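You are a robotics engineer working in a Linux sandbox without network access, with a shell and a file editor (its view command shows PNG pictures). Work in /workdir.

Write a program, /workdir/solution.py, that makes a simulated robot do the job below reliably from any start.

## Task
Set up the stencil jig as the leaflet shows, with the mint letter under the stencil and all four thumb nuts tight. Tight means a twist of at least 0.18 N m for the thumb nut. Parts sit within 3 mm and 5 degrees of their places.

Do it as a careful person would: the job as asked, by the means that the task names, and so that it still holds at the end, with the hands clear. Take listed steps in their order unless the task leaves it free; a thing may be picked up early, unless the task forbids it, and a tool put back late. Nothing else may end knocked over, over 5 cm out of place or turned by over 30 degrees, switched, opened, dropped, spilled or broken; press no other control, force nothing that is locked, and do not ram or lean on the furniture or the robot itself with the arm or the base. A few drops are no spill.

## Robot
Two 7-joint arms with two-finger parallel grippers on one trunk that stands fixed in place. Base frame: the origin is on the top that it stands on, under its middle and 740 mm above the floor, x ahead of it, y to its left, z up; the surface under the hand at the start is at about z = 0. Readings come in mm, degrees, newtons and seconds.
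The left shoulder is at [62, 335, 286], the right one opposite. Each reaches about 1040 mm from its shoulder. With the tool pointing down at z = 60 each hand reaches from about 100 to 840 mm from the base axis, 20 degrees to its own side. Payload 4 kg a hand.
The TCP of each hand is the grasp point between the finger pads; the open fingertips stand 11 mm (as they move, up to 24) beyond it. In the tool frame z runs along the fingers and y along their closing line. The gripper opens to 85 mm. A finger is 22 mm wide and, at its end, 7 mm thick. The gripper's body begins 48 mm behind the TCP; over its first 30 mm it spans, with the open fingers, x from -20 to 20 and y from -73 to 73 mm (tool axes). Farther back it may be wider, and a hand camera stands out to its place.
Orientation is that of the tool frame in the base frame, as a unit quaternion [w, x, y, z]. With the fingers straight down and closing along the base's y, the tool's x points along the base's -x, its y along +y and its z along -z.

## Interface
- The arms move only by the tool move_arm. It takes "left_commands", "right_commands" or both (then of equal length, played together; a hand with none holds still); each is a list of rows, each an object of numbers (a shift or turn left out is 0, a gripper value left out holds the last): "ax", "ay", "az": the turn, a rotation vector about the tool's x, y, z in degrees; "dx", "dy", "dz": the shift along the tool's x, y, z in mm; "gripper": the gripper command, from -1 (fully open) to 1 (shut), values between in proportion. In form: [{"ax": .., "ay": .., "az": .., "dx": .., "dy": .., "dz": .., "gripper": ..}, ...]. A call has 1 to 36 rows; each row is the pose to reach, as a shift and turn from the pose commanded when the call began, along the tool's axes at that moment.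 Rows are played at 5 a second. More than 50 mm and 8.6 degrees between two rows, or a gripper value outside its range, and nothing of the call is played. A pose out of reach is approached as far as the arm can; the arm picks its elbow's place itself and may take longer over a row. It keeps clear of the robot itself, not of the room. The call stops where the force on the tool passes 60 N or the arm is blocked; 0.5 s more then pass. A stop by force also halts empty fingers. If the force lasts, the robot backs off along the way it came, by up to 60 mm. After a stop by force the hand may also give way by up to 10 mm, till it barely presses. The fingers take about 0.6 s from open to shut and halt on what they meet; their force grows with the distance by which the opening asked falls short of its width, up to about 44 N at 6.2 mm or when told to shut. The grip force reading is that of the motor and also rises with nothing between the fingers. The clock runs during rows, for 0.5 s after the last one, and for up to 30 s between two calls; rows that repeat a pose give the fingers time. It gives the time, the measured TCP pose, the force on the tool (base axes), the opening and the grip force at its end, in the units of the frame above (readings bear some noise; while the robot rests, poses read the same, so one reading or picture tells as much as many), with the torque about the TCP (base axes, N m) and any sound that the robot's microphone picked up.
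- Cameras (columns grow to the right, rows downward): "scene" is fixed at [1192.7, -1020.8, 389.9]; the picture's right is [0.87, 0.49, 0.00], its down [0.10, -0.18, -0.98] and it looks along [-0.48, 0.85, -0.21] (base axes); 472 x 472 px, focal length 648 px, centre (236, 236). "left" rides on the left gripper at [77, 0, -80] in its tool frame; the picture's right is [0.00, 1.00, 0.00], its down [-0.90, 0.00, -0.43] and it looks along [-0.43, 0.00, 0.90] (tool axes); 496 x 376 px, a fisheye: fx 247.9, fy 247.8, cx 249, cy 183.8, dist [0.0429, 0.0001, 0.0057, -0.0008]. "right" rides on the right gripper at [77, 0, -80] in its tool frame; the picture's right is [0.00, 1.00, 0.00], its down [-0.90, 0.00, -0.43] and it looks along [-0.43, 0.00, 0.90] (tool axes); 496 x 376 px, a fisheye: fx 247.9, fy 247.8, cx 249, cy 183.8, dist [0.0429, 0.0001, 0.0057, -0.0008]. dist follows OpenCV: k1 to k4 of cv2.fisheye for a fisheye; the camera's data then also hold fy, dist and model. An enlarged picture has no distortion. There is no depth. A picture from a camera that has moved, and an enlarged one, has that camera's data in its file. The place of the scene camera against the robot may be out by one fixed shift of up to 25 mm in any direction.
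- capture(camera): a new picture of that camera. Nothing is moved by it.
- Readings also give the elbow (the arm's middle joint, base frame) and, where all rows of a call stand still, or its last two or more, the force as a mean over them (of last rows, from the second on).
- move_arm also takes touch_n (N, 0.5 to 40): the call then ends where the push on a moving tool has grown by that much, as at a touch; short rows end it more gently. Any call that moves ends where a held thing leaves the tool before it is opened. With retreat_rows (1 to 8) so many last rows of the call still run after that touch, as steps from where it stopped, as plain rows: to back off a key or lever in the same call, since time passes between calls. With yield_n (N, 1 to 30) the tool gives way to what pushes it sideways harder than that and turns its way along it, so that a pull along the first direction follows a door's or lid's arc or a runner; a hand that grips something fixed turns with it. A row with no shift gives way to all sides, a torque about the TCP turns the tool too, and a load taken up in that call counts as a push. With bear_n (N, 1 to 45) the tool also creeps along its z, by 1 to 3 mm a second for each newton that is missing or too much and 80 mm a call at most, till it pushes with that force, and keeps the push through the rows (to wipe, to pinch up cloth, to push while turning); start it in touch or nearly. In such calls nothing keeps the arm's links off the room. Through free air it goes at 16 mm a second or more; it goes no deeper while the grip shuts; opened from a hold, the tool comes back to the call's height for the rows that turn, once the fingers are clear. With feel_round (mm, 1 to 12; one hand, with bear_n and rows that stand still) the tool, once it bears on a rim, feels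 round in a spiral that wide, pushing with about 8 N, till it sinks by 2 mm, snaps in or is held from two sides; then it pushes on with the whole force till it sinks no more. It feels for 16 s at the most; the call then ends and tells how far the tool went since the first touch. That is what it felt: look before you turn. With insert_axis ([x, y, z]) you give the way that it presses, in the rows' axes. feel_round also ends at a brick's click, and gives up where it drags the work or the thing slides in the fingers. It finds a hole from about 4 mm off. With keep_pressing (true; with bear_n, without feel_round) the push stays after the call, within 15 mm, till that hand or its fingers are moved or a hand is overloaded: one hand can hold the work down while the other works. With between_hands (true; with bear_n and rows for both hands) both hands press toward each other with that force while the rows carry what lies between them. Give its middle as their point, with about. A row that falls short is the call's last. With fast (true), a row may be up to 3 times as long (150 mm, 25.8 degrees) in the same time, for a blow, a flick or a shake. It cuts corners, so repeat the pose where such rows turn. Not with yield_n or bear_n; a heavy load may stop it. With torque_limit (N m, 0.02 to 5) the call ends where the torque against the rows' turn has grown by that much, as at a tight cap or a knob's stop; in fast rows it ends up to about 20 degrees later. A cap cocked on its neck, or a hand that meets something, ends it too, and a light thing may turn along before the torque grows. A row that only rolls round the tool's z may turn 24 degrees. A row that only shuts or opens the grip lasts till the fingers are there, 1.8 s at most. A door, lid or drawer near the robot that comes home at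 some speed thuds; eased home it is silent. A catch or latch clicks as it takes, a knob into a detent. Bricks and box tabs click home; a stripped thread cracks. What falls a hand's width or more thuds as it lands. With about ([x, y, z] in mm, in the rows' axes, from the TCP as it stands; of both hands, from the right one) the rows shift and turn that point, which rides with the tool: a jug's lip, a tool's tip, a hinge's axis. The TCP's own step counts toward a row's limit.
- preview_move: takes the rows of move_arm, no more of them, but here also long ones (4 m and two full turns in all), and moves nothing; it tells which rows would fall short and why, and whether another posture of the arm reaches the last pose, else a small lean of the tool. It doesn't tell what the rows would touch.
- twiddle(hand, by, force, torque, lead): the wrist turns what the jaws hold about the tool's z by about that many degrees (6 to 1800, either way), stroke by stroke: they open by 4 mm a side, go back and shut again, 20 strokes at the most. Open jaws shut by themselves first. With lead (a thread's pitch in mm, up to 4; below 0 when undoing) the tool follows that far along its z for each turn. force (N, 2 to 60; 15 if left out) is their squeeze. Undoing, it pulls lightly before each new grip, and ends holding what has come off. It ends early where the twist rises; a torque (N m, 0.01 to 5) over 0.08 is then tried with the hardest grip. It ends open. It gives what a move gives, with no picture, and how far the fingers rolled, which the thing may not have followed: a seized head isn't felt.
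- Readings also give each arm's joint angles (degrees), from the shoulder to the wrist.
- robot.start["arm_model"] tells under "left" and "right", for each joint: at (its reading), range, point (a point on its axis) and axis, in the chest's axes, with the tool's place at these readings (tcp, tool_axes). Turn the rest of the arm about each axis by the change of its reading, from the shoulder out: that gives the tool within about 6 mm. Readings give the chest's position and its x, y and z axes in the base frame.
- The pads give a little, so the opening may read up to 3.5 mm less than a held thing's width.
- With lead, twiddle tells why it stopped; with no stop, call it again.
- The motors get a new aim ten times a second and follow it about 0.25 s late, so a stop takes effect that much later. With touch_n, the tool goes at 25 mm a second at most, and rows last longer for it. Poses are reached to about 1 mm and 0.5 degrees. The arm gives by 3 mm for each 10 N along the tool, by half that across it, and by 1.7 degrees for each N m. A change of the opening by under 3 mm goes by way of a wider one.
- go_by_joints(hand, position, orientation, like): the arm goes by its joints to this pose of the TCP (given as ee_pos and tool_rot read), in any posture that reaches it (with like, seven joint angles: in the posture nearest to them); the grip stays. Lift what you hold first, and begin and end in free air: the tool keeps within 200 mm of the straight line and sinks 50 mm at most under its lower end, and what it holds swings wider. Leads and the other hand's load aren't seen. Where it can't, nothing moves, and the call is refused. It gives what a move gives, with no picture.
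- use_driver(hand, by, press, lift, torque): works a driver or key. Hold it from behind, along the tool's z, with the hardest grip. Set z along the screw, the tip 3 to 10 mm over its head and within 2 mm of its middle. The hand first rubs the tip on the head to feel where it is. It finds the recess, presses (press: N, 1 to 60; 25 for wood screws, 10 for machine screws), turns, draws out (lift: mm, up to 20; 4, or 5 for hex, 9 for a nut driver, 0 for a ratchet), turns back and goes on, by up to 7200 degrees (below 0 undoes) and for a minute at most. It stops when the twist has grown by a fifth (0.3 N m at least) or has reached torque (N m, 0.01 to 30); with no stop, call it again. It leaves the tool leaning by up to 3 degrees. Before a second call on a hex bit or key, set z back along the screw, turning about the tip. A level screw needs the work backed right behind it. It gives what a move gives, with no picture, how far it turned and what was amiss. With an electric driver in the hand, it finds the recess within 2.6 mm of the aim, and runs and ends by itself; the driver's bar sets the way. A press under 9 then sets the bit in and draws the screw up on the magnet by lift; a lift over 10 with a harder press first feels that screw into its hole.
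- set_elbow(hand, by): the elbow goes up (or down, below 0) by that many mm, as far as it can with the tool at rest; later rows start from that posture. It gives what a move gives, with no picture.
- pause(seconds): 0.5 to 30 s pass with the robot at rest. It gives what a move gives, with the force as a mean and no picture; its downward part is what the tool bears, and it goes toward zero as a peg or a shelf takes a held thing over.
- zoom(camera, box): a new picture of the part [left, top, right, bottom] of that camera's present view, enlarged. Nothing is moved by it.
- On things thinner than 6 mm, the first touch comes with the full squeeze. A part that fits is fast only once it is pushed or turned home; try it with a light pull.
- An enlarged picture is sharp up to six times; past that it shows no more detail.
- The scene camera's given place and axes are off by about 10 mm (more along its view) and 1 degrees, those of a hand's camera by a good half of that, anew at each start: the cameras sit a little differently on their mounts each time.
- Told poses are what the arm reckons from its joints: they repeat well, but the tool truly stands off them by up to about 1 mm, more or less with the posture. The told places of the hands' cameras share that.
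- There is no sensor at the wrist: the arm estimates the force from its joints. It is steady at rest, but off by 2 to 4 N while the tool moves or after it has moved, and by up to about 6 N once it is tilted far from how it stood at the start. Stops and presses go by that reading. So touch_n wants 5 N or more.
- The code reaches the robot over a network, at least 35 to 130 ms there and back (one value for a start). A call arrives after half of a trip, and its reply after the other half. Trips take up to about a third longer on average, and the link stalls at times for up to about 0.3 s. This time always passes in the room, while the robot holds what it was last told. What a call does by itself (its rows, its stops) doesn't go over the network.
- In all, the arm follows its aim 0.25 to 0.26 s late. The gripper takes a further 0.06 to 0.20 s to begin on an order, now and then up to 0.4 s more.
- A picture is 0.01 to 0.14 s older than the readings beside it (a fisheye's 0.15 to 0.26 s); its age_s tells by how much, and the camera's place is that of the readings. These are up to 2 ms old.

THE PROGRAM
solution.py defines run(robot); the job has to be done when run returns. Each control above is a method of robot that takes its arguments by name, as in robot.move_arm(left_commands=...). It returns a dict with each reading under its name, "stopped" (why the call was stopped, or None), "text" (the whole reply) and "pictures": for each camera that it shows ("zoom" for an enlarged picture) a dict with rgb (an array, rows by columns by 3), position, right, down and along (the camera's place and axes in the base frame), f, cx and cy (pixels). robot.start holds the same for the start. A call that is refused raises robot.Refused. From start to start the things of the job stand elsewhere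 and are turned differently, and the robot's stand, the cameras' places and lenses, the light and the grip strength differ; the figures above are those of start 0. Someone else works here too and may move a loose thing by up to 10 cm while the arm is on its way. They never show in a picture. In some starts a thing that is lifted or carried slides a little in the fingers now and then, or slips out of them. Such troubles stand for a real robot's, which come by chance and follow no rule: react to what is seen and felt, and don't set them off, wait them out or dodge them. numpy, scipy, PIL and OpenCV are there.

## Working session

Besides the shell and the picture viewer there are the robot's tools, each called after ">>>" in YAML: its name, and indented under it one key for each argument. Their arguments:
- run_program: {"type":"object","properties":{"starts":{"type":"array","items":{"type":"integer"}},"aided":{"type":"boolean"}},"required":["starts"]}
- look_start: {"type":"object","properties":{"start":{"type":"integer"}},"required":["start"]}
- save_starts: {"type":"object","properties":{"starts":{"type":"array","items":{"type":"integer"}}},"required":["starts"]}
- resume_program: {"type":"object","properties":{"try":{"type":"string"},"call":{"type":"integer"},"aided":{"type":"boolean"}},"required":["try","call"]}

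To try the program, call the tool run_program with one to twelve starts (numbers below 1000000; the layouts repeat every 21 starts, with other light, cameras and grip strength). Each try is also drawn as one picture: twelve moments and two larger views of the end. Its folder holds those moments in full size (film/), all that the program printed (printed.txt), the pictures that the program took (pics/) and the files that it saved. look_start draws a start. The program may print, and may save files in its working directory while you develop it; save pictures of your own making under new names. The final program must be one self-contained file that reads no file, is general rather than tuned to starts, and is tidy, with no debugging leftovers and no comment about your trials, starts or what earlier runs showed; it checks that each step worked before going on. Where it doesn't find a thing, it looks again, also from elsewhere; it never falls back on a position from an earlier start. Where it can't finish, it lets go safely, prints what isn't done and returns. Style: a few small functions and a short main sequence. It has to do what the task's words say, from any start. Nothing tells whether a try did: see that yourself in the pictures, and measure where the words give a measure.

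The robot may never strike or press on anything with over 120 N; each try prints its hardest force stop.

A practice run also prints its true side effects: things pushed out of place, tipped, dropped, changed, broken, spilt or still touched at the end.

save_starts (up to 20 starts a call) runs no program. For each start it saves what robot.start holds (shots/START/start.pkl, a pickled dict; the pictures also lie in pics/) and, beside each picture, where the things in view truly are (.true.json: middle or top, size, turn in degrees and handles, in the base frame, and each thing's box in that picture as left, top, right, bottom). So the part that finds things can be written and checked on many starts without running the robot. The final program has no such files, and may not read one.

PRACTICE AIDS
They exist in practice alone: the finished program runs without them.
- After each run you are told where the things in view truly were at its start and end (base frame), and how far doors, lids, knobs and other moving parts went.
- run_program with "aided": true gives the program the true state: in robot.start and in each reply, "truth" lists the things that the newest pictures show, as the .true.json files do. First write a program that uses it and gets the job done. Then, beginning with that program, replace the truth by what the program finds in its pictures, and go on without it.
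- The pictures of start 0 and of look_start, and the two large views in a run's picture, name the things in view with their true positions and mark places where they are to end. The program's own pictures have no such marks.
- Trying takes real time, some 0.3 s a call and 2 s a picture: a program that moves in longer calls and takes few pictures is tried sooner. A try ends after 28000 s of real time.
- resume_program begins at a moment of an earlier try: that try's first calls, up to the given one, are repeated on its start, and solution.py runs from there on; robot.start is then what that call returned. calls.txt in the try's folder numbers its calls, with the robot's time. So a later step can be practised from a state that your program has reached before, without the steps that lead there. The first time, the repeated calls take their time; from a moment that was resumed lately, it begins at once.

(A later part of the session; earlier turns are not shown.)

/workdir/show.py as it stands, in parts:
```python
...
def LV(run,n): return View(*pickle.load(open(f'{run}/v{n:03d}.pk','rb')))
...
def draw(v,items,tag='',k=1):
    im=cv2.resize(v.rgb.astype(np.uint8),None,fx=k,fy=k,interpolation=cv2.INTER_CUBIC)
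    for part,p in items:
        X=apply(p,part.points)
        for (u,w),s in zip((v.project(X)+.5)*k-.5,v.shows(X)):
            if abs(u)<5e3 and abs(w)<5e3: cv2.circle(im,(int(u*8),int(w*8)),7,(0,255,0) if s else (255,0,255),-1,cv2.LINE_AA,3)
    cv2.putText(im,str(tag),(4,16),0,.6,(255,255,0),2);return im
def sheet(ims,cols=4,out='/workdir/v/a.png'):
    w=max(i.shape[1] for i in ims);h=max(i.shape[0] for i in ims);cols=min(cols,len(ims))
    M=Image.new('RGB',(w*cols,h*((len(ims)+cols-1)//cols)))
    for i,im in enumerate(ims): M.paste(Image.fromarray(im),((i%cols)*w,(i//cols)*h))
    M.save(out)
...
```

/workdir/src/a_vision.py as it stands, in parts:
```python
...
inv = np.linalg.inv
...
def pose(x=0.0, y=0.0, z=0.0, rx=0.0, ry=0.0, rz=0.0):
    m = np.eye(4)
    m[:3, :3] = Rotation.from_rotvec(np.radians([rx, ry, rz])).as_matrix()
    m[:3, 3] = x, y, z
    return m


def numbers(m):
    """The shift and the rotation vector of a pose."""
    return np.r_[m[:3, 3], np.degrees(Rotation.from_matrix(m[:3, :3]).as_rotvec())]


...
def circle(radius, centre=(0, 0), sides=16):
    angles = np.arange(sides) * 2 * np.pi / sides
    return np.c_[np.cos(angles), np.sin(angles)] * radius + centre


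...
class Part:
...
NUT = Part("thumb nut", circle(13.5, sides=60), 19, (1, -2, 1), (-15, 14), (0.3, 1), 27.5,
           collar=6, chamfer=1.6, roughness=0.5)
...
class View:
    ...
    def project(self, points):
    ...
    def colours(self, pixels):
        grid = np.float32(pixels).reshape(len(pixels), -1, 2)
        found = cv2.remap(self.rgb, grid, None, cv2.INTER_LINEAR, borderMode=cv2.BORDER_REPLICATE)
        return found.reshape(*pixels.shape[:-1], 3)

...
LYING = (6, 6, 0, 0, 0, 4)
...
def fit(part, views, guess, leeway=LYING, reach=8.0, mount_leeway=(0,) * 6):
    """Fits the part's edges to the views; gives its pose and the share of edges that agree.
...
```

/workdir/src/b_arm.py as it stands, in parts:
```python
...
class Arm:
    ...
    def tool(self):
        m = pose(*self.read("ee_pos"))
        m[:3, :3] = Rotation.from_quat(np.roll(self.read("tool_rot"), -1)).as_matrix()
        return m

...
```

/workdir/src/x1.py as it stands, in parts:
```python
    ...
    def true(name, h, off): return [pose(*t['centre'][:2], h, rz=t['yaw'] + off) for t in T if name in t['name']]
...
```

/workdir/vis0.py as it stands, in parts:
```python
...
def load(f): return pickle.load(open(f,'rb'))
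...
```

```bash
cd /workdir && cat src/b_arm.py src/dbg.py src/x1.py show.py t1.py t3.py; nproc; free -g
```

```text
# ---------------------------------------------------------------- an arm

class Arm:
    """One arm with its hand and camera, moved by poses in the base frame."""

    def __init__(self, robot, name, readings):
        self.robot, self.name, self.readings = robot, name, readings
        self.side = 1 if name == "left" else -1
        self.mount = np.eye(4)

    def read(self, what):
        return np.array(self.readings[f"{self.name}_{what}"], float)

    @property
    def tool(self):
        m = pose(*self.read("ee_pos"))
        m[:3, :3] = Rotation.from_quat(np.roll(self.read("tool_rot"), -1)).as_matrix()
        return m

    @property
    def gap(self):
        return float(self.read("finger_gap"))

    def call(self, control, **arguments):
        reply = getattr(self.robot, control)(**arguments)
        self.readings.update(reply)
        return reply

    def play(self, rows, **options):
        return self.call("move_arm", **{f"{self.name}_commands": rows}, **options)

    def move(self, *goals, step=40.0, settle=0, gap=None, **options):
        """Goes through the goals on straight lines; gives the reason if it was stopped."""
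        poses = [self.tool]
        for goal in goals:
            start = poses[-1]
            change = numbers(inv(start) @ goal)
            count = int(max(norm(change[:3]) / step, norm(change[3:]) / 8)) + 1
            poses += [start @ pose(*change * (k + 1) / count) for k in range(count)]
        poses = poses[1:] + poses[-1:] * settle
        for first in range(0, len(poses), 36):
            changes = [numbers(inv(self.tool) @ goal).tolist() for goal in poses[first:first + 36]]
            rows = [dict(zip(("dx", "dy", "dz", "ax", "ay", "az"), change)) for change in changes]
            if gap is not None:
                rows[0]["gripper"] = 1 - 2 * float(gap) / 85
            stopped = self.play(rows, **options)["stopped"]
            if stopped:
                return stopped
        return None

    def set_gap(self, gap):
        self.play([{"gripper": 1 - 2 * float(gap) / 85}])

    def look(self):
        picture = self.robot.capture(camera=self.name)["pictures"][self.name]
        return View(picture, self.tool, self.gap, self.mount)

    def look_closer(self, view, points, margin=10):
        """An enlarged view of these points, which the given view shows."""
        pixels = view.project(points)
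        size = view.rgb.shape[1::-1]
        low = np.clip(pixels.min(axis=0) - margin, 0, np.subtract(size, 40))
        high = np.clip(pixels.max(axis=0) + margin, low + 40, size)
        reply = self.robot.zoom(camera=self.name, box=[int(value) for value in (*low, *high)])
        return View(reply["pictures"]["zoom"], self.tool, self.gap, self.mount)


import pickle, time as _time, sys as _sys
np.set_printoptions(suppress=True, precision=2, linewidth=200)
_log = open('log.txt', 'w')
_N = {'calls': 0, 'pics': 0}
def log(*a): print(*a, file=_log); _log.flush()
def sv(v): return '[' + ' '.join(f'{x:.2f}'.rstrip('0').rstrip('.') for x in v) + ']'
def sp(m): return sv(numbers(m))
def st(m):
    e = Rotation.from_matrix((m @ pose(rx=180))[:3, :3]).as_euler('zyx', degrees=True)[::-1]
    return sv(np.r_[m[:3, 3], e].round(1))
def _who():
    f = _sys._getframe(2); n = []
    while f and len(n) < 2:
        if f.f_code.co_name not in ('play', 'move', 'call', '_call', '<listcomp>', '_fit', '_detect'): n.append(f.f_code.co_name)
        f = f.f_back
    return '<'.join(n)
_call0 = Arm.call
def _call(self, control, **a):
    r = _call0(self, control, **a); _N['calls'] += 1
    extra = [l for l in r['text'].split('\n') if not l.startswith(('left_', 'right_', 'chest', 't:', 'left joints allow', 'right joints allow'))]
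    opts = {k: v for k, v in a.items() if not k.endswith('commands') and k != 'hand'}
    log(f"#{_N['calls']} t{r.get('t')} {self.name[0]} {_who()}", st(self.tool), 'F', sv(self.read('wrist_force')), 'T', sv(self.read('torque')), 'gap', self.gap, opts or '', extra or '')
    return r
Arm.call = _call
_init0 = View.__init__
def _init(self, picture, tool, gap, mount):
    _init0(self, picture, tool, gap, mount); _N['calls'] += 1; self.n = _N['calls']
    pickle.dump((picture, tool, gap, mount), open(f'v{self.n:03d}.pk', 'wb'))
View.__init__ = _init
_fit0 = fit
_fits = open('fits.pk', 'wb')
def _fit(part, views, guess, *a, **k):
    p, s = _fit0(part, views, guess, *a, **k)
    if _sys._getframe(1).f_code.co_name not in ('detect', '<listcomp>', '<genexpr>'):
        log('    fit', part.name, _who(), [v.n for v in views], sp(p), 'd', sp(inv(guess) @ p), round(float(s), 2))
        pickle.dump((part.name, [v.n for v in views], guess, p, a, k), _fits); _fits.flush()
    return p, s
fit = _fit
_detect0 = detect
def _detect(part, view, *a, **k):
    F = _detect0(part, view, *a, **k); log('    detect', part.name, view.n, a[:1], [sp(f) for f in F]); return F
detect = _detect

def ready(arm):
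    arm.move(at_height(arm.tool, 380))
    arm.call('go_by_joints', hand=arm.name, position=[420, arm.side * 380, 380], orientation=[0, 1, 0, 0], like=[0, 10, 0, 80, 0, 90, 0])
def park(arm):
    arm.move(at_height(arm.tool, max(arm.tool[2,3],150)), pointing_down(450, arm.side*430, 260))
def calibrate(arm):
    arm.move(pointing_down(500, arm.side * 60, 290), settle=1)
    V = [arm.look()]
    j = detect(JIG, V[0], 0, FREE, 12)[0]
    j = pose(*j[:2, 3], 25, rz=heading(j))
    j, s = fit(JIG, V, j, reach=15, mount_leeway=(10, 10, 10, 1, 1, 1))
    for x, y, z, t in ((0, -90*arm.side, 220, 0), (0, 0, 160, -85), (0, 0, 140, 0), (0, 0, 160, 85)):
        arm.move(j @ pointing_down(x, y, z - 25, t), settle=1); V.append(arm.look())
    j, s = fit(JIG, V, j, reach=15, mount_leeway=(10, 10, 10, 1, 1, 1))
    j, s = fit(JIG, V, j, reach=3, mount_leeway=(10, 10, 10, 1, 1, 1))
    arm.mount = V[0].mount; arm.jig = j; log('mount', sp(arm.mount))
    for v in V: fit(JIG,[v],j,FREE,2)
def grasp(part, placed, gx=0, gy=0):
    return placed @ pointing_down(gx, gy, 3 - part.height + fingertip(part.width))
def pick(arm, part, placed, gx=0, gy=0):
    g = grasp(part, placed, gx, gy)
    arm.move(at_height(arm.tool, max(120,arm.tool[2,3])), at_height(g, 120), settle=1, gap=part.width + 16)
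    placed, s = fit(part, [arm.look()], placed)
    g = grasp(part, placed, gx, gy)
    arm.move(pose(z=25) @ g, settle=1)
    placed, s = fit(part, [arm.look()], placed, reach=3)
    g = grasp(part, placed, gx, gy)
    arm.move(g, touch_n=8)
    arm.set_gap(0)
    held = inv(arm.tool) @ placed
    held = see(arm, part, held)
    arm.move(at_height(arm.tool, 110), step=20)
    return held
def see(arm, part, held):
    v = arm.look(); p = arm.tool @ held
    z = arm.look_closer(v, apply(p, part.points))
    lw = (5, 2, 2, 2, 3, 2) if part is not NUT else (5,2,.3,0,0,0)
    fit(part, [v], p, lw, 4)
    p, s = fit(part, [v, z], p, lw, 4)
    log('  held', sp(pose(rx=180) @ inv(arm.tool) @ p))
    if abs(p[1,3]-arm.jig[1,3])<100: fit(JIG,[v],arm.jig,reach=2)
    return inv(arm.tool) @ p
def place(arm, part, held, spot, lift):
    goal = arm.jig @ spot
    t = goal @ inv(held)
    arm.move(at_height(t, 110), pose(z=lift + 5) @ t, settle=1, step=30)
    held = see(arm, part, held)
    t = goal @ inv(held); log('  want', st(t))
    for i in range(3): arm.move(pose(z=lift + 2) @ t)
    arm.move(pose(z=-2) @ t, touch_n=10, step=3)
    held = see(arm, part, held)
    if part is NUT:
        for i in range(3):
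            r=arm.call('twiddle', hand=arm.name, by=1800, force=15, torque=0.25, lead=1.0)
            v=arm.look(); arm.look_closer(v, apply(goal, part.points),20)
    arm.set_gap(part.width + 9)
    arm.move(at_height(arm.tool, 130), settle=1)
    v = arm.look()
    p, s = fit(part, [v], goal, FREE if part is not NUT else LYING, 3); log('  RESULT', sp(inv(goal) @ p))
def run(robot):
    readings = dict(robot.start)
    L, R = Arm(robot, 'left', readings), Arm(robot, 'right', readings)
    T = robot.start['truth']
    def true(name, h, off): return [pose(*t['centre'][:2], h, rz=t['yaw'] + off) for t in T if name in t['name']]
    ready(L); ready(R)
    calibrate(R); park(R); calibrate(L)
    L.move(L.jig @ pointing_down(0, 0, 35), gap=28); L.move(L.jig @ pointing_down(0, 0, 15), touch_n=6, step=1); L.call('pause',seconds=.5)
    for p, x in zip(true('stop', 16, 0), (72, -72)):
        place(L, STOP, pick(L, STOP, p), pose(x, 0, 16, rz=90), 14)
    park(L)
    place(R, LETTER, pick(R, LETTER, true('letter', 18, -90)[0]), pose(0, 0, 18), 16); park(R)
    for p, y in zip(true('rail', 18, -90), (-61, 61)):
        place(L, RAIL, pick(L, RAIL, p, -10), pose(0, y, 18), 40)
    park(L)
    place(R, FRAME, pick(R, FRAME, true('frame', 13, -90)[0], 0, -62), pose(0, 0, 31), 22)
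    n = min(true('nut', 17.5, 0), key=lambda m: m[1, 3]); n = pose(*n[:3, 3])
    place(R, NUT, pick(R, NUT, n), pose(80, -61, 31 + 17.5), 9)
    park(R)
import sys,pickle,glob
sys.path.insert(0,'/workdir/src')
from a_vision import *
import a_vision
from PIL import Image
np.set_printoptions(suppress=True,precision=2,linewidth=170)
PARTS={p.name:p for p in vars(a_vision).values() if isinstance(p,Part)}
def LV(run,n): return View(*pickle.load(open(f'{run}/v{n:03d}.pk','rb')))
def fits(run):
    f=open(run+'/fits.pk','rb');out=[]
    while True:
        try: out.append(pickle.load(f))
        except EOFError: return out
def draw(v,items,tag='',k=1):
    im=cv2.resize(v.rgb.astype(np.uint8),None,fx=k,fy=k,interpolation=cv2.INTER_CUBIC)
    for part,p in items:
        X=apply(p,part.points)
        for (u,w),s in zip((v.project(X)+.5)*k-.5,v.shows(X)):
            if abs(u)<5e3 and abs(w)<5e3: cv2.circle(im,(int(u*8),int(w*8)),7,(0,255,0) if s else (255,0,255),-1,cv2.LINE_AA,3)
    cv2.putText(im,str(tag),(4,16),0,.6,(255,255,0),2);return im
def sheet(ims,cols=4,out='/workdir/v/a.png'):
    w=max(i.shape[1] for i in ims);h=max(i.shape[0] for i in ims);cols=min(cols,len(ims))
    M=Image.new('RGB',(w*cols,h*((len(ims)+cols-1)//cols)))
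    for i,im in enumerate(ims): M.paste(Image.fromarray(im),((i%cols)*w,(i//cols)*h))
    M.save(out)
if __name__=='__main__':
    run=glob.glob('/workdir/runs/'+sys.argv[1])[0];F=fits(run);ims=[]
    for n in map(int,sys.argv[2:]):
        it={f[0]:f[3] for f in F if n in f[1]}
        ims.append(draw(LV(run,n),[(PARTS[k],p) for k,p in it.items()],n))
    sheet(ims)
import sys,pickle,time,json
sys.path.insert(0,'src')
from a_vision import *
np.set_printoptions(suppress=True,precision=1,linewidth=170)
def LV(f,mount=np.eye(4)):
    P=pickle.load(open(f,'rb'));T=np.eye(4);T[:3,:3]=P['tR'];T[:3,3]=P['tp'];return View(P,T,P['gap'],mount)
if __name__=='__main__':
  for s in(0,14,9):
    for h in 'lr':
        t=time.time()
        V=[LV(f'runs/005_start{s}/{h}{i}.pkl') for i in range(5)]
        J=detect(JIG,V[1],leeway=FREE,reach=12)
        print(s,h,[numbers(j) for j in J],time.time()-t)
        j=pose(*J[0][:2,3],25,rz=heading(J[0]))
        j,sup=fit(JIG,V,j,reach=15,mount_leeway=(10,10,10,1,1,1));print(numbers(j),sup,numbers(V[0].mount),time.time()-t)
        for p in(STOP,RAIL,LETTER,FRAME,NUT):
            for v in V[:2]:
                F=detect(p,v)
                if F: print('  ',p.name,[(str(numbers(f)[[0,1,5]]),round(float(fit(p,[v],f)[1]),2)) for f in F])
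        print(time.time()-t)
from show import *
import time
run='runs/006_start1';ims=[]
t=time.time()
for name,ns,g,p,a,k in fits(run):
    P=PARTS[name];V=[LV(run,n) for n in ns]
    if name=='thumb nut':
        if ns[0]<166: g=pose(605.3,-105.5,19)
        else: g=V[0].tool@pose(rx=180)@pose(-.6,0,-7.7)
    if len(ns)==2 or name=='thumb nut' and ns[0]<163:
        lw=(6,1,4,1,5,1)
        q,s=fit(P,V,g,lw,10)
        e=[]
        for d in([5,0,-3,0,6,0],[-6,0,-2,0,-5,0],[0,0,-6,0,0,0]):
            q2,s2=fit(P,V,q@pose(*d),lw,10);e.append(np.abs(numbers(inv(q)@q2)).max())
        print(name,ns,numbers(pose(rx=180)@inv(V[0].tool)@q),round(s,2),np.array(e))
        if ns[-1] in(83,105,148,165,169,161,40,154): ims.append(draw(V[-1],[(P,q)],ns[-1]))
print(time.time()-t);sheet(ims)
2
               total        used        free      shared  buff/cache   available
Mem:               3           0           3           0           0           3
Swap:              0           0           0
```

```bash
cd /workdir && ls shots/1 shots/1/* | head -20; python3 -c "
import json,glob
for f in glob.glob('shots/1/**/*scene*.true.json',recursive=True)+glob.glob('pics/*scene*.true.json')[:1]:
    d=json.load(open(f)); print(f); print(json.dumps(d)[:1500]); break
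"; tail -40 runs/006_start1/log.txt | cut -c1-260
```

```text
shots/1/start.pkl

shots/1:
pics
start.pkl

shots/1/pics:
000_left.json
000_left.png
000_left.true.json
000_right.json
000_right.png
000_right.true.json
000_scene.json
000_scene.png
000_scene.true.json
shots/1/pics/000_scene.true.json
{"time_s": 0.0, "things": [{"name": "stencil jig", "centre": [460.0, 70.0, 33.0], "size": [240.0, 220.0, 65.0], "yaw": 90.0, "tilt": 0, "foot_top_z": [0.0, 65.0], "box": [198, 222, 336, 305]}, {"name": "side rail", "centre": [422.0, 244.0, 9.0], "size": [30.0, 190.0, 18.0], "yaw": 82.0, "tilt": 0, "foot_top_z": [0.0, 18.0], "box": [292, 271, 371, 310]}, {"name": "end stop", "centre": [528.0, 450.0, 8.0], "size": [72.0, 22.0, 16.0], "yaw": 105.0, "tilt": 0, "foot_top_z": [0.0, 16.0], "box": [362, 352, 411, 386]}, {"name": "side rail", "centre": [452.0, 330.0, 9.0], "size": [30.0, 190.0, 18.0], "yaw": 85.0, "tilt": 0, "foot_top_z": [0.0, 18.0], "box": [315, 292, 396, 340]}, {"name": "end stop", "centre": [295.0, 381.0, 8.0], "size": [72.0, 22.0, 16.0], "yaw": 73.0, "tilt": 0, "foot_top_z": [0.0, 16.0], "box": [409, 285, 443, 313]}, {"name": "small serif letter", "centre": [438.0, -351.0, 9.0], "size": [90.0, 120.0, 18.0], "yaw": 96.0, "tilt": 0, "foot_top_z": [0.0, 18.0], "box": [155, 192, 205, 216]}, {"name": "stencil frame", "centre": [473.0, -157.0, 7.0], "size": [152.0, 190.0, 13.0], "yaw": 89.0, "tilt": 0, "foot_top_z": [0.0, 13.0], "box": [161, 210, 251, 253]}, {"name": "thumb nut", "centre": [621.0, -18.0, 10.0], "size": [28.0, 28.0, 19.0], "yaw": 76.0, "tilt": 0, "foot_top_z": [0.0, 19.0], "box": [181, 261, 193, 273]}, {"name": "thumb nut", "centre": [605.0, -106.0, 10.0], "size": [28.0, 28.0, 19.0], "yaw": 113.0, "tilt": 0, "foot_top_z": [0.0, 19.0], "box": [168, 245, 
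    fit stencil frame see<place [153] [460.96 70.33 66.08 0.69 5.9 0.06] d [0.64 -0.05 1.68 0.6 5.48 0.23] 0.89
    fit stencil frame see<place [153, 154] [460.92 70.18 65.83 0.99 5.71 0.1] d [0.6 -0.19 1.43 0.9 5.3 0.27] 0.93
  held [1.38 61.71 -13.24 1.1 5.37 0.22]
    fit jig see<place [153] [459.6 70.34 25 0 0 -0.01] d [-0.38 0.15 0 0 0 0.05] 0.71
#155 t188.2 r set_gap<place [459.4 8.6 79 -0.5 -0.1 -0.1] F [1.5 -0.6 -1.6] T [0.22 0 -0.15] gap 37.2  
#156 t189.3 r place<run [459.5 8.5 130 -0.3 -0.1 -0.1] F [2.9 -0.2 -1.9] T [0.1 0.14 0] gap 37.2  
    fit stencil frame place<run [157] [460.53 69.86 58.87 -0.53 0.88 0.24] d [0.55 -0.33 2.87 -0.53 0.88 0.3] 0.67
  RESULT [0.55 -0.33 2.87 -0.53 0.88 0.3]
#158 t192.3 r pick<run [604.5 -105.5 119.9 -0.2 0.1 0] F [-1.5 -0.6 0.1] T [0.09 -0.35 -0.09] gap 43.2  
    fit thumb nut pick<run [159] [605.3 -104.77 17.5 0 0 -0.12] d [0.3 1.23 0 0 0 -0.12] 0.99
#160 t193.6 r pick<run [604.4 -105 51.4 0.1 0.1 -0.5] F [0 -0.9 0] T [0.07 -0.13 0.03] gap 43.2  
    fit thumb nut pick<run [161] [605.25 -105.58 17.5 0 0 -0.3] d [-0.05 -0.8 0 0 0 -0.18] 0.76
#162 t195.4 r pick<run [606.3 -105.8 27.2 0.1 0.1 -0] F [0 -0.2 0.5] T [-0.07 -0.25 -0.12] gap 43.2 {'touch_n': 8} 
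#163 t196.3 r set_gap<pick [605.9 -105.7 26.7 -0.1 -0.2 -0.1] F [0.4 -1.4 -0.8] T [0.28 -0.26 0.02] gap 27.6  
    fit thumb nut see<pick [164] [602.48 -105.17 17.5 0 -0 -0.3] d [-2.77 0.39 -0 0 0 0] 0.59
    fit thumb nut see<pick [164, 165] [592.24 -105.72 3.11 0 -0 -0.3] d [-13.01 -0.21 -14.39 0 0 0] 0.62
  held [-13.76 0 -23.54 0.11 0.23 -0.18]
#166 t198.1 r pick<run [606 -105.8 110 -0.1 -0.2 -0.1] F [1.6 -0.2 -1.3] T [-0.1 0.08 -0.06] gap 27.6  
#167 t200.0 r place<run [553.3 9.3 111.2 -0.1 -0.2 -0.1] F [1.8 -1.4 -0.9] T [0.3 -0.1 0.01] gap 27.6  
    fit thumb nut see<place [168] [538.82 9.23 87.61 0 0 -0.3] d [-0.82 -0.06 0 0 -0 -0] 0.97
    fit thumb nut see<place [168, 169] [538.62 9.4 87.61 0 0 -0.3] d [-1.01 0.11 0 0 -0 -0] 0.63
  held [-14.77 0.11 -23.53 0.11 0.23 -0.18]
    fit jig see<place [168] [459.65 70.19 25 0 0 -0.04] d [-0.33 0 0 0 0 0.02] 1.0
  want [554.6 9.1 97.1 -0.1 -0.2 0.1]
#170 t201.0 r place<run [554.9 9.3 108.2 -0.1 -0.2 0.3] F [1.4 -1 -0.2] T [0.24 0.13 -0.03] gap 27.6  
#171 t201.7 r place<run [554.8 9.3 108.4 -0.1 -0.2 -0.1] F [1.4 -0.8 -0.4] T [0.21 0.01 -0.07] gap 27.6  
#172 t202.5 r place<run [554.8 9.3 108.3 -0.1 -0.2 0.5] F [1.9 -0.8 -0.7] T [0.25 0.1 -0.07] gap 27.6  
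#173 t204.0 r place<run [554.4 8.7 94.4 -0.2 -0.1 -0.1] F [1.4 -0.7 -0.8] T [-0.1 0 -0.04] gap 27.6 {'touch_n': 10} 
    fit thumb nut see<place [174] [540.05 8.32 70.84 -0.11 0.11 -0.3] d [0.38 -0.42 -0 0 0 -0] 0.97
    fit thumb nut see<place [174, 175] [540.01 8.43 70.84 -0.11 0.11 -0.3] d [0.34 -0.31 -0 0 0 -0] 0.62
  held [-14.43 -0.2 -23.54 0.11 0.23 -0.18]
    fit jig see<place [174] [459.62 69.96 25 0 0 -0.06] d [-0.36 -0.22 0 0 0 -0] 1.0
#176 t225.3 r place<run [554.9 8.7 90.4 -0.2 -0.3 30.1] F [1.9 -1.1 0.5] T [0.04 -0.04 -0.02] gap 0.0 {'by': 1800, 'force': 15, 'torque': 0.25, 'lead': 1.0} ['heard: thud, thud', 'fingers rolled: 150.0', 'strokes: 2', 'stopped: the grip shut on nothing']
#179 t227.5 r place<run [554.9 8.7 90.4 -0.2 -0.3 30.1] F [1.8 -1 0.5] T [0.07 -0.07 -0.02] gap 0.0 {'by': 1800, 'force': 15, 'torque': 0.25, 'lead': 1.0} ['fingers rolled: 0.0', 'strokes: 0', 'stopped: the jaws are shut, and hold nothing']
#182 t229.6 r place<run [554.9 8.7 90.4 -0.2 -0.3 30.1] F [1.5 -0.9 0.3] T [0.08 -0.13 -0.04] gap 0.0 {'by': 1800, 'force': 15, 'torque': 0.25, 'lead': 1.0} ['fingers rolled: 0.0', 'strokes: 0', 'stopped: the jaws are shut, and hold nothing']
#185 t230.9 r set_gap<place [554.9 8.7 90.4 -0.2 -0.3 30.1] F [1.6 -0.8 0.2] T [0.05 -0.18 -0.03] gap 36.8  
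#186 t232.6 r place<run [554.4 8 129.6 -0.2 -0.3 30.1] F [2.5 -1.2 -0.1] T [0.18 0.11 -0.21] gap 36.8  
    fit thumb nut place<run [187] [537.75 12.71 73.5 0 0 -0.06] d [-2.17 3.61 0 0 0 0] 0.3
  RESULT [-2.17 3.61 0 0 0 0]
#188 t236.0 r park<run [449.8 -430.3 260 -0 0 0.2] F [2.5 0.7 0.1] T [-0.2 0.19 -0.23] gap 36.8  
```

```bash
cd /workdir && export OMP_NUM_THREADS=1 OPENBLAS_NUM_THREADS=1 && sed -i 's/,25,rz/,26,rz/' t1.py && timeout 500 python3 t1.py
```

```text
0 l [array([453.6,  69.1,  23.2,   0. ,   0.6,   0.2])] 0.6113836765289307
[460.2  70.6  26.    0.    0.   -0.1] 0.9964539007092199 [-2.7  1.5 -5.7  0.9  0.1  0.4] 0.7871778011322021
   end stop [('[575.3 439.1 -85. ]', 1.0), ('[259.5 351.3 -61.6]', 1.0)]
   end stop [('[575.5 438.9 -85.1]', 1.0), ('[259.2 351.6 -60.4]', 1.0)]
   side rail [('[459.1 253.5   6.7]', 1.0), ('[440.4 327.3  -3. ]', 1.0)]
   side rail [('[459.5 253.7   6.6]', 1.0)]
   letter [('[ 485.2 -314.9   19.7]', 1.0)]
   stencil frame [('[ 422.2 -157.6    1.6]', 1.0)]
   thumb nut [('[614.5 222.1   0. ]', 0.98), ('[589.6 282.2   0. ]', 0.93), ('[662.4 -54.5   0. ]', 1.0)]
   thumb nut [('[ 604.3 -101.6    0. ]', 1.0), ('[662.6 -54.4   0. ]', 0.99), ('[614.5 221.6   0. ]', 0.97), ('[589.  281.6   0. ]', 1.0)]
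9.965323686599731
0 r [array([460.7,  73.1,  19.6,   0.1,  -0.4,   0.4])] 0.47900891304016113
[460.   69.9  26.    0.    0.    0.1] 1.0 [ 1.   2.2 -6.1 -0.2  0.3  0.3] 0.61761474609375
   end stop [('[574.7 437.7 -85. ]', 1.0)]
   side rail [('[459.1 252.8   6.7]', 1.0), ('[440.3 326.5  -3. ]', 1.0)]
   letter [('[ 485.6 -315.7   19.8]', 0.99)]
   letter [('[ 486.  -316.5   20. ]', 0.99)]
   stencil frame [('[ 422.3 -158.7    1.8]', 1.0)]
   stencil frame [('[ 422.7 -158.9    1.7]', 1.0)]
   thumb nut [('[662.1 -55.5   0. ]', 1.0), ('[ 603.8 -102.7    0. ]', 1.0)]
   thumb nut [('[663.  -54.8   0. ]', 1.0), ('[ 604.8 -102.1    0. ]', 1.0), ('[613.9 220.9   0. ]', 0.96), ('[588.7 280.7   0. ]', 1.0)]
8.40664553642273
14 l [array([454.3, -32.3,  24.7,  -0.3,   0.4,  -0.1])] 0.4602341651916504
[459.8 -29.7  26.    0.    0.   -0. ] 0.996309963099631 [-0.9 -2.9 -4.2  0.2 -0.2 -0.2] 0.6010198593139648
   end stop [('[429.2 349.3 -87.6]', 1.0), ('[378.4 333.5 -84.2]', 1.0)]
   end stop [('[378.4 332.5 -84.4]', 1.0), ('[429.1 348.3 -87.7]', 1.0)]
   side rail [('[412.3 226.5  -7.4]', 1.0), ('[463.2 148.5   9.5]', 1.0)]
   side rail [('[412.1 225.8  -7.5]', 1.0), ('[463.2 148.    9.4]', 1.0)]
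   letter [('[ 465.5 -408.5   -0. ]', 1.0)]
   stencil frame [('[ 443.7 -250.    -0.6]', 1.0)]
   thumb nut [('[561.1 229.5   0. ]', 1.0), ('[619.2  76.3   0. ]', 1.0)]
   thumb nut [('[ 620.8 -125.7    0. ]', 0.97), ('[619.3  75.7   0. ]', 1.0), ('[ 600.6 -281.2    0. ]', 1.0), ('[560.8 228.6   0. ]', 0.99)]
8.394746541976929
14 r [array([459.7, -33.9,  20.3,  -0.2,  -0.7,  -0. ])] 0.4439356327056885
[461.2 -30.8  26.    0.    0.    0. ] 0.9929453262786596 [ 0.2 -1.6 -6.7 -0.5 -0.4 -0.2] 0.5873143672943115
   end stop [('[379.5 332.4 -84.3]', 1.0), ('[430.4 348.3 -86.7]', 1.0)]
   side rail [('[413.6 225.   -7.5]', 1.0), ('[464.7 147.    9.4]', 1.0)]
   letter [('[ 467.5 -409.7   -0. ]', 1.0)]
   letter [('[ 467.4 -407.7   -0.2]', 1.0)]
   stencil frame [('[ 445.5 -251.4   -0.7]', 0.99)]
   stencil frame [('[ 445.6 -250.7   -0.8]', 1.0)]
   thumb nut [('[ 602.4 -282.8    0. ]', 0.9), ('[ 622.2 -127.1    0. ]', 0.95)]
   thumb nut [('[ 622.1 -127.1    0. ]', 1.0), ('[621.   74.4   0. ]', 0.94), ('[ 602.  -281.9    0. ]', 1.0), ('[562.2 227.9   0. ]', 0.98)]
8.517100811004639
9 l [array([462.5,  71.5,  28. ,  -0. ,  -0.3,   0.3])] 0.5079762935638428
[459.9  69.2  26.    0.    0.   -0. ] 0.9965034965034965 [ 0.8 -0.8  2.3 -0.3  0.1  0.4] 0.671201229095459
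   end stop [('[460.4 410.5 -66.8]', 1.0), ('[263.3 372.4  57.1]', 1.0)]
   end stop [('[460.5 410.4 -66.7]', 1.0), ('[263.3 372.   58.1]', 1.0)]
   side rail [('[341.  303.4  -1.2]', 1.0), ('[471.2 239.6   3.5]', 1.0)]
   side rail [('[471.3 239.7   3.5]', 1.0)]
   letter [('[ 434.1 -300.    -8.3]', 1.0)]
   stencil frame [('[ 444.6 -152.4    0.6]', 1.0)]
   thumb nut [('[624.6 282.1   0. ]', 0.99), ('[659.8 170.8   0. ]', 1.0)]
   thumb nut [('[660.1 170.9   0. ]', 0.91), ('[ 619.2 -102.4    0. ]', 0.98), ('[624.7 282.2   0. ]', 0.97), ('[ 588.1 -173.2    0. ]', 1.0)]
9.248467922210693
9 r [array([463.3,  74.5,  29.3,   0.3,   0.2,  -0.6]), array([211.6,  27.4,  22.8,   0.3,   1.7,  -3.7])] 0.5165970325469971
[460.5  70.7  26.    0.    0.    0. ] 1.0 [ 0.2  0.1  3.4 -0.1  0.5 -0.4] 0.6548104286193848
   end stop [('[460.5 412.1 -66.5]', 1.0), ('[263.4 373.3  58.1]', 1.0)]
   side rail [('[471.5 241.3   3.6]', 1.0)]
   letter [('[ 435.3 -298.6   -8.3]', 1.0)]
   letter [('[ 435.5 -297.6   -8.3]', 0.99)]
   stencil frame [('[ 445.8 -151.5    0.6]', 1.0)]
   stencil frame [('[ 445.8 -150.7    0.6]', 1.0)]
   thumb nut [('[ 588.5 -172.1    0. ]', 0.94), ('[ 619.3 -101.7    0. ]', 0.96)]
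   thumb nut [('[660.4 172.8   0. ]', 0.91), ('[ 619.9 -100.3    0. ]', 1.0), ('[624.6 284.2   0. ]', 0.93), ('[ 588.7 -171.     0. ]', 0.97)]
8.35448670387268
```

```bash
cd /workdir && export OMP_NUM_THREADS=1 OPENBLAS_NUM_THREADS=1 && cat > t4.py <<'E'
from show import *
run='runs/006_start1';ims=[]
for n in (161,164,165,169,174,175):
    v=LV(run,n)
    g=pose(605.3,-105.5,19) if n<166 else v.tool@pose(rx=180)@pose(-.6,0,-7.7)
    ims.append(draw(v,[(NUT,g)],n))
sheet(ims,3)
E
python3 t4.py
```

```text
(no output)
```

View /workdir/v/a.png

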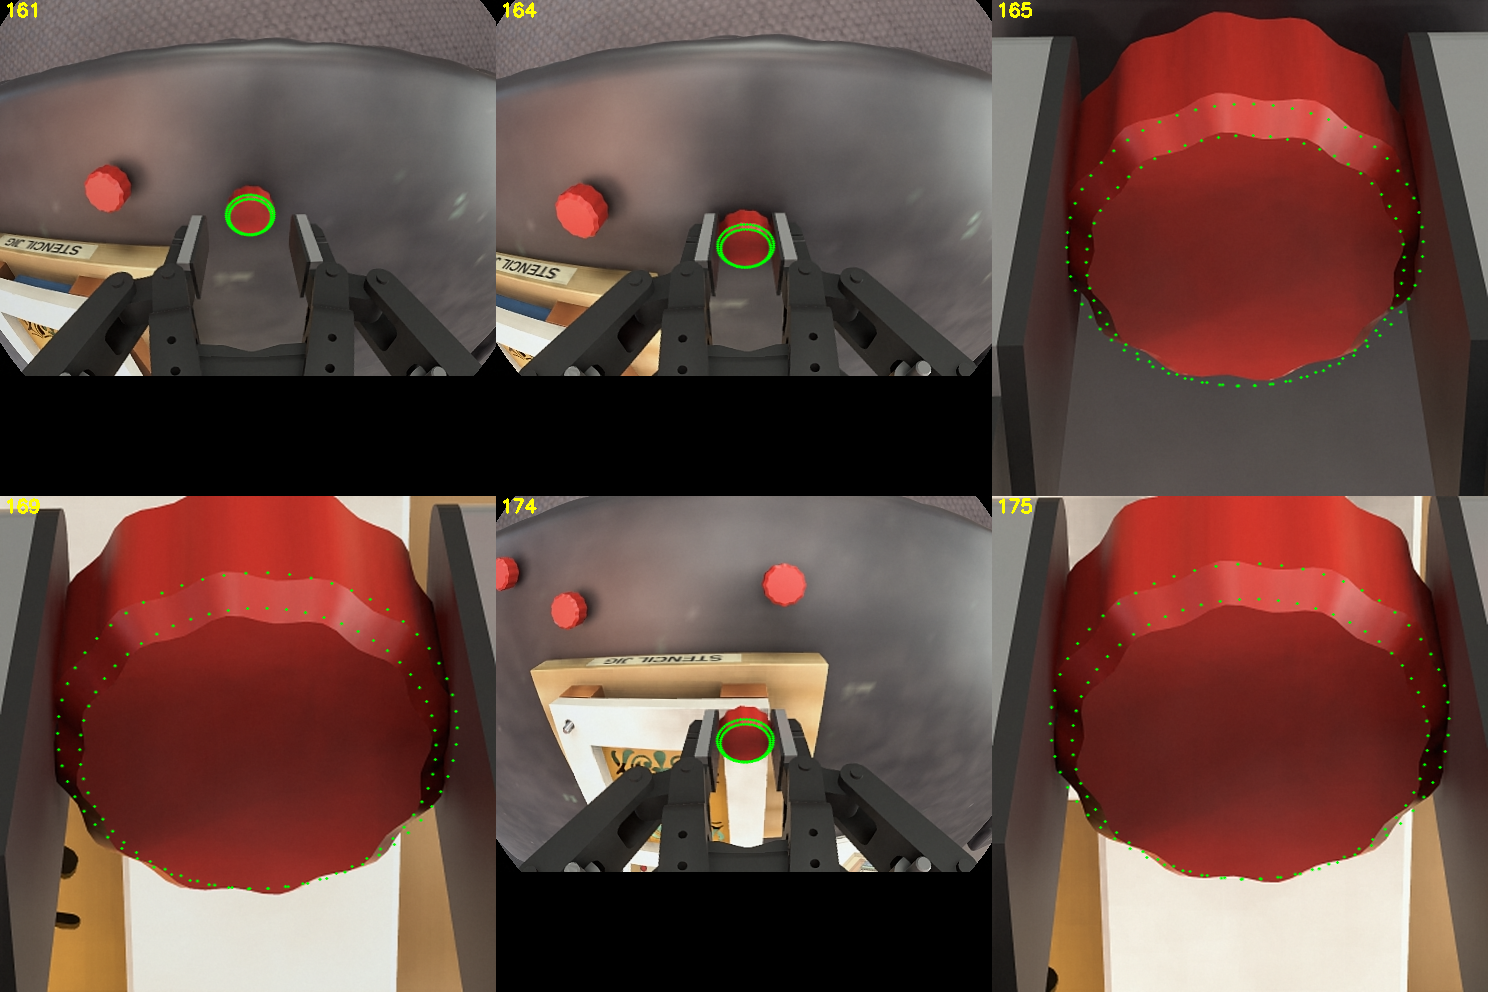

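```bash
cd /workdir && export OMP_NUM_THREADS=1 OPENBLAS_NUM_THREADS=1 && cat > t4.py <<'E'
from show import *
run='runs/006_start1';ims=[]
v=LV(run,165)
for z in (19,17.5,6):
    xs=np.linspace(-16,16,641)
    P=np.stack([*np.meshgrid(xs,xs),np.zeros((641,641))],-1)[...,[1,0,2]]*[-1,-1,1]+[605.3,-105.5,z]
    im=v.colours(v.project(P)); im=np.clip(im*1.5,0,255).astype(np.uint8)
    for r in(11,12,13,14): 
        for a in np.arange(0,360,4): cv2.circle(im,(int(320+r*20*np.cos(np.radians(a))),int(320+r*20*np.sin(np.radians(a)))),0,(0,255,0))
    ims.append(im)
sheet(ims,3)
E
python3 t4.py
```

```text
(no output)
```

View /workdir/v/a.png

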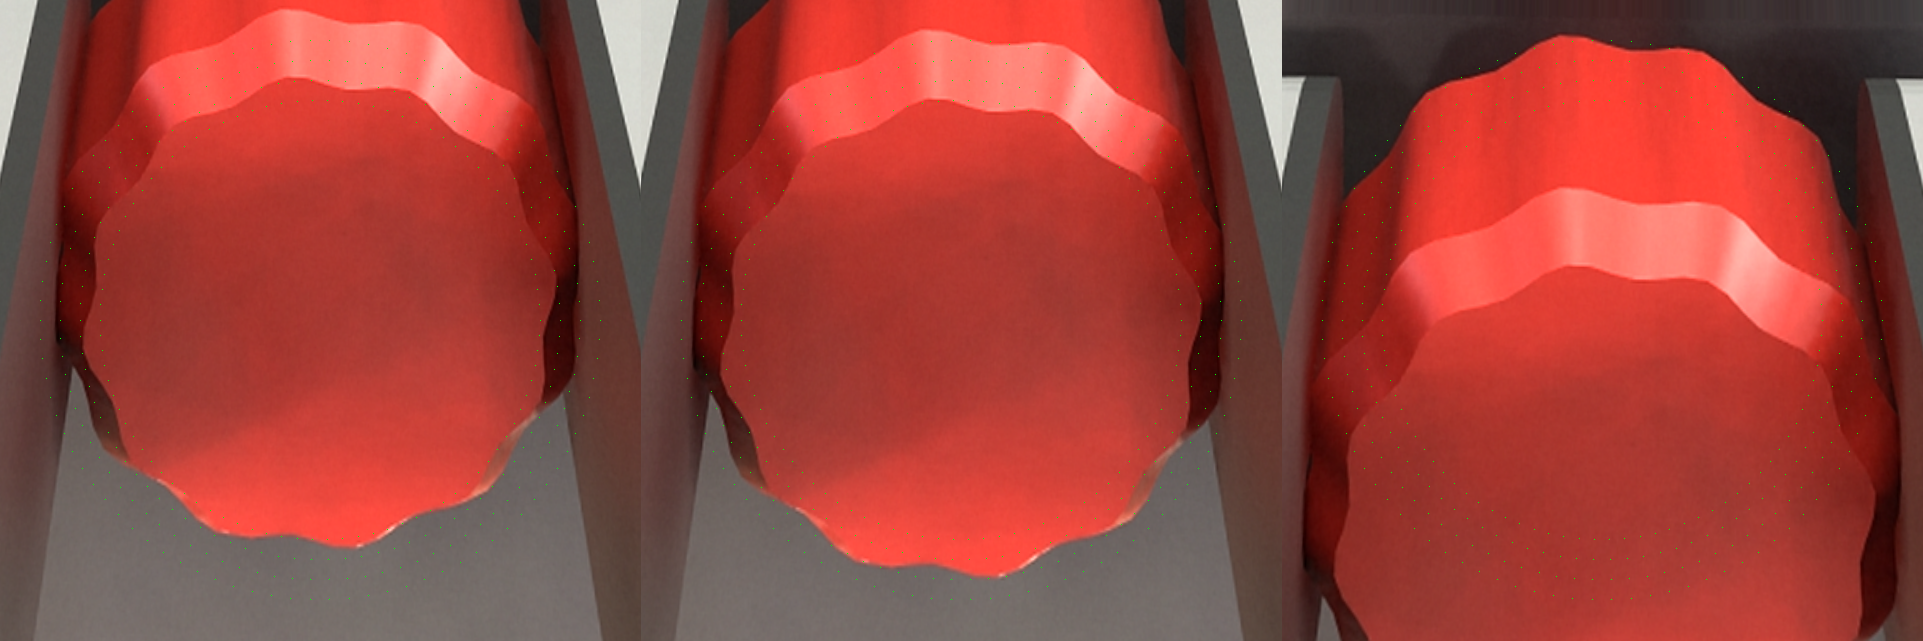

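```bash
cd /workdir && export OMP_NUM_THREADS=1 OPENBLAS_NUM_THREADS=1 && cat > t4.py <<'E'
from show import *
run='runs/006_start1';ims=[]
for R,c,rough in((13.6,2,.5),(13.6,1.9,.5),(13.5,1.9,.5),(13.6,2,.7),(13.6,2.1,.7)):
  N=Part("thumb nut", circle(R, sides=60), 19, (1, -2, 1), (-15, 14), (0.3, 1), 27.5,collar=6+c, chamfer=c, roughness=rough)
  a_vision.NUT=N;print(R,c,rough)
  for n in (159,161,164,168,174):
    V=[LV(run,n)]+([LV(run,n+1)] if n>161 else [])
    g=pose(605.3,-105.5,19) if n<166 else V[0].tool@pose(rx=180)@pose(-.6,0,-7.7)
    q,s=fit(N,V,g,(6,1,4,1,5,1),10)
    q2,s2=fit(N,V,g,LYING,10)
    print('  ',n,numbers(pose(rx=180)@inv(V[0].tool)@q),round(s,2),numbers(pose(rx=180)@inv(V[0].tool)@q2)[:3],numbers(q2)[:3],round(s2,2))
E
python3 t4.py
```

```text
13.6 2 0.5
   159 [  0.89   1.06 -99.63   0.25  -0.99  -0.  ] 0.84 [   0.44    1.15 -100.9 ] [ 604.74 -104.76   19.  ] 0.83
   161 [  0.85  -0.62 -31.74  -0.11  -0.39   0.46] 0.83 [  0.43  -0.61 -32.4 ] [ 604.76 -105.55   19.  ] 0.82
   164 [-0.19  0.29 -7.67  0.44 -0.14  0.11] 0.84 [-0.2  0.3 -7.7] [ 605.74 -105.41   19.  ] 0.84
   168 [-0.88  0.34 -7.45  0.33 -0.35  0.  ] 0.82 [-1.07  0.37 -7.7 ] [552.27   9.66 103.5 ] 0.83
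   174 [-0.78 -0.12 -7.55  0.34 -0.39  0.  ] 0.84 [-0.88 -0.09 -7.7 ] [553.54   8.59  86.7 ] 0.85
13.6 1.9 0.5
   159 [  0.86   1.08 -99.74   0.24  -1.23  -0.  ] 0.84 [   0.46    1.17 -100.9 ] [ 604.76 -104.74   19.  ] 0.83
   161 [  0.83  -0.57 -31.74  -0.12  -0.88   0.46] 0.84 [  0.45  -0.6  -32.4 ] [ 604.78 -105.54   19.  ] 0.82
   164 [-0.71  0.29 -8.28  0.38 -0.2   0.11] 0.83 [-0.18  0.3  -7.7 ] [ 605.75 -105.41   19.  ] 0.84
   168 [-1.35  0.34 -8.    0.27 -0.45  0.  ] 0.83 [-1.03  0.37 -7.7 ] [552.3    9.66 103.5 ] 0.83
   174 [-1.19 -0.11 -8.02  0.34 -0.54  0.  ] 0.84 [-0.84 -0.09 -7.7 ] [553.58   8.58  86.7 ] 0.85
13.5 1.9 0.5
   159 [  1.14   1.07 -99.13   0.24  -0.75  -0.  ] 0.84 [   0.47    1.16 -100.9 ] [ 604.76 -104.74   19.  ] 0.83
   161 [  1.14  -0.59 -31.31  -0.13  -0.47   0.46] 0.82 [  0.44  -0.58 -32.4 ] [ 604.77 -105.52   19.  ] 0.82
   164 [-0.17  0.29 -7.65  0.36 -0.01  0.11] 0.84 [-0.19  0.31 -7.7 ] [ 605.74 -105.4    19.  ] 0.84
   168 [-0.8   0.35 -7.37  0.29 -0.33  0.  ] 0.83 [-1.06  0.38 -7.7 ] [552.27   9.67 103.5 ] 0.85
   174 [-0.64 -0.11 -7.39  0.33 -0.46  0.  ] 0.83 [-0.87 -0.08 -7.7 ] [553.54   8.59  86.7 ] 0.85
13.6 2 0.7
   159 [  0.89   1.06 -99.63   0.25  -0.99  -0.  ] 0.84 [   0.44    1.15 -100.9 ] [ 604.74 -104.76   19.  ] 0.83
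   161 [  1.08  -0.62 -31.35  -0.1   -0.69   0.46] 0.85 [  0.42  -0.6  -32.4 ] [ 604.75 -105.54   19.  ] 0.83
   164 [-0.38  0.32 -7.92  0.43  0.07  0.11] 0.85 [-0.19  0.32 -7.7 ] [ 605.74 -105.39   19.  ] 0.86
   168 [-1.07  0.36 -7.72  0.23 -0.16  0.  ] 0.85 [-1.05  0.39 -7.7 ] [552.28   9.68 103.5 ] 0.85
   174 [-0.83 -0.08 -7.63  0.34 -0.36  0.  ] 0.85 [-0.85 -0.07 -7.7 ] [553.57   8.6   86.7 ] 0.85
13.6 2.1 0.7
   159 [  0.93   1.04 -99.52   0.26  -0.75  -0.  ] 0.84 [   0.43    1.13 -100.9 ] [ 604.73 -104.78   19.  ] 0.83
   161 [  1.24  -0.61 -31.1   -0.07  -0.38   0.46] 0.85 [  0.42  -0.66 -32.4 ] [ 604.75 -105.6    19.  ] 0.83
   164 [ 0.03  0.32 -7.43  0.47  0.16  0.11] 0.85 [-0.2   0.34 -7.7 ] [ 605.74 -105.38   19.  ] 0.86
   168 [-0.61  0.36 -7.17  0.33 -0.02  0.  ] 0.85 [-1.08  0.38 -7.7 ] [552.25   9.67 103.49] 0.85
   174 [-0.45 -0.09 -7.19  0.34 -0.16  0.  ] 0.85 [-0.88 -0.06 -7.7 ] [553.53   8.61  86.7 ] 0.85
```

```bash
cd /workdir && export OMP_NUM_THREADS=1 OPENBLAS_NUM_THREADS=1 && cat > t5.py <<'E'
from show import *
import os
run='runs/006_start1'
for n in range(140,188):
    if os.path.exists(f'{run}/v{n:03d}.pk'):
        v=LV(run,n);print(n,'dist' in v.picture,numbers(inv(v.tool)@v.told),v.picture.get('age_s'), v.picture['position'])
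print(v.picture.keys())
E
python3 t5.py
```

```text
140 True [ 76.41  -0.22 -80.1  -19.91 -19.98  88.41] 0.224 [ 547.9 -221.2  132.2]
143 True [ 76.31  -0.22 -79.9  -19.93 -19.96  88.4 ] 0.228 [ 546.9 -220.3  106. ]
144 False [ 76.21  -0.22 -79.9  -19.95 -19.95  88.39] 0.222 [ 546.8 -220.3  106. ]
147 True [ 76.26  -0.24 -79.75 -20.01 -19.89  88.48] 0.252 [536.1   7.1 178.4]
148 False [ 76.26  -0.24 -79.75 -20.01 -19.88  88.48] 0.235 [536.1   7.1 178.4]
153 True [ 76.52  -0.09 -79.86 -19.92 -19.96  88.29] 0.24 [536.5   8.6 158.6]
154 False [ 76.52  -0.09 -79.86 -19.92 -19.95  88.29] 0.223 [536.5   8.6 158.6]
157 True [ 76.46  -0.37 -79.95 -19.96 -19.93  88.33] 0.235 [535.8   9.2 210.1]
159 True [ 76.24  -0.38 -79.85 -19.96 -20.    88.37] 0.252 [ 680.9 -104.8  199.6]
161 True [ 76.54  -0.17 -80.15 -19.92 -19.94  88.43] 0.238 [ 681.1 -105.6  131.4]
164 True [ 76.72  -0.49 -79.59 -19.99 -19.98  88.28] 0.231 [ 682.3 -105.2  106.6]
165 False [ 76.72  -0.49 -79.59 -19.99 -19.98  88.28] 0.248 [ 682.3 -105.2  106.6]
168 True [ 76.22  -0.49 -80.1  -19.99 -19.99  88.32] 0.229 [629.2   9.8 191.6]
169 False [ 76.22  -0.49 -80.1  -19.99 -19.99  88.32] 0.233 [629.2   9.8 191.6]
174 True [ 76.26   0.07 -80.05 -19.91 -19.99  88.32] 0.225 [630.5   8.8 174.6]
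175 False [ 76.26   0.07 -80.15 -19.9  -19.99  88.31] 0.242 [630.5   8.8 174.7]
177 True [ 76.52  -0.77 -80.29 -19.96 -19.97  88.45] 0.225 [620.3  48.  170.9]
178 False [ 76.47  -0.68 -80.29 -19.96 -19.97  88.45] 0.251 [620.3  47.9 170.9]
180 True [ 76.47  -0.68 -80.29 -19.96 -19.97  88.45] 0.236 [620.3  47.9 170.9]
181 False [ 76.47  -0.68 -80.29 -19.96 -19.97  88.45] 0.22 [620.3  47.9 170.9]
183 True [ 76.47  -0.68 -80.29 -19.96 -19.97  88.45] 0.248 [620.3  47.9 170.9]
184 False [ 76.47  -0.68 -80.29 -19.96 -19.97  88.45] 0.241 [620.3  47.9 170.9]
187 True [ 76.71  -0.31 -79.79 -19.95 -19.96  88.46] 0.238 [620.2  47.  209.6]
dict_keys(['position', 'right', 'down', 'along', 'f', 'cx', 'cy', 'fy', 'dist', 'model', 'age_s', 'rgb'])
```

```bash
cd /workdir && export OMP_NUM_THREADS=1 OPENBLAS_NUM_THREADS=1 && python3 - <<'E'
import json,glob,numpy as np
for s in range(22):
    f=f'shots/{s}/pics/000_scene.true.json'
    try: T=json.load(open(f))['things']
    except: continue
    names={}
    for g in glob.glob(f'shots/{s}/pics/*.true.json'):
        for t in json.load(open(g))['things']: names[(t['name'],tuple(t['centre']))]=t
    T=list(names.values())
    L=[t for t in T if 'leaf' in t['name']]
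    o=[(t['name'],t['centre'],t['size']) for t in T if not any(k in t['name'] for k in('leaf','jig','rail','stop','letter','frame','nut'))]
    print(s,[(l['centre'],l['size'],l['yaw'],l['tilt']) for l in L],[(t['name'][-4:],t['centre'][:2]) for t in T if t['centre'][0]<380 and any(k in t['name'] for k in('rail','stop','letter','frame','nut'))],o)
E
```

```text
0 [([180.0, 0.0, 133.0], [420.0, 193.0, 265.0], 96.0, 0)] [('stop', [259.0, 350.0])] []
1 [([182.0, -16.0, 133.0], [420.0, 193.0, 265.0], 95.0, 0)] [('stop', [295.0, 381.0])] []
2 [([204.0, -14.0, 133.0], [420.0, 193.0, 265.0], 87.0, 0)] [('stop', [322.0, 334.0])] []
3 [([174.0, 58.0, 133.0], [420.0, 193.0, 265.0], 92.0, 0)] [('tter', [349.0, -428.0])] []
4 [([197.0, -9.0, 133.0], [420.0, 193.0, 265.0], 81.0, 0)] [('rail', [338.0, 316.0])] []
6 [([206.0, -28.0, 133.0], [420.0, 193.0, 265.0], 87.0, 0)] [('stop', [348.0, 239.0])] []
7 [([208.0, 20.0, 133.0], [420.0, 193.0, 265.0], 89.0, 0)] [('stop', [286.0, 306.0])] []
8 [([170.0, -3.0, 133.0], [420.0, 193.0, 265.0], 89.0, 0)] [('stop', [319.0, 286.0]), ('tter', [318.0, -420.0])] []
9 [([209.0, -46.0, 133.0], [420.0, 193.0, 265.0], 87.0, 0)] [('rail', [341.0, 304.0]), ('stop', [263.0, 372.0])] []
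10 [([221.0, 38.0, 133.0], [420.0, 193.0, 265.0], 90.0, 0)] [('stop', [374.0, 337.0]), ('tter', [342.0, -404.0])] []
11 [([213.0, 5.0, 133.0], [420.0, 193.0, 265.0], 90.0, 0)] [('stop', [327.0, 298.0])] []
12 [([222.0, 26.0, 133.0], [420.0, 193.0, 265.0], 92.0, 0)] [('stop', [353.0, 307.0])] []
13 [([188.0, -12.0, 133.0], [420.0, 193.0, 265.0], 83.0, 0)] [('stop', [261.0, 270.0])] []
14 [([191.0, 58.0, 133.0], [420.0, 193.0, 265.0], 88.0, 0)] [('stop', [379.0, 332.0])] []
15 [([185.0, 28.0, 133.0], [420.0, 193.0, 265.0], 96.0, 0)] [('stop', [334.0, 311.0])] []
16 [([191.0, -13.0, 133.0], [420.0, 193.0, 265.0], 88.0, 0)] [('stop', [341.0, 207.0])] []
18 [([202.0, -6.0, 133.0], [420.0, 193.0, 265.0], 93.0, 0)] [('stop', [272.0, 289.0]), ('tter', [351.0, -319.0])] []
19 [([181.0, 35.0, 133.0], [420.0, 193.0, 265.0], 83.0, 0)] [('stop', [362.0, 386.0])] []
20 [([210.0, -40.0, 133.0], [420.0, 193.0, 265.0], 96.0, 0)] [] []
21 [([180.0, 0.0, 133.0], [420.0, 193.0, 265.0], 96.0, 0)] [('stop', [259.0, 350.0])] []
```

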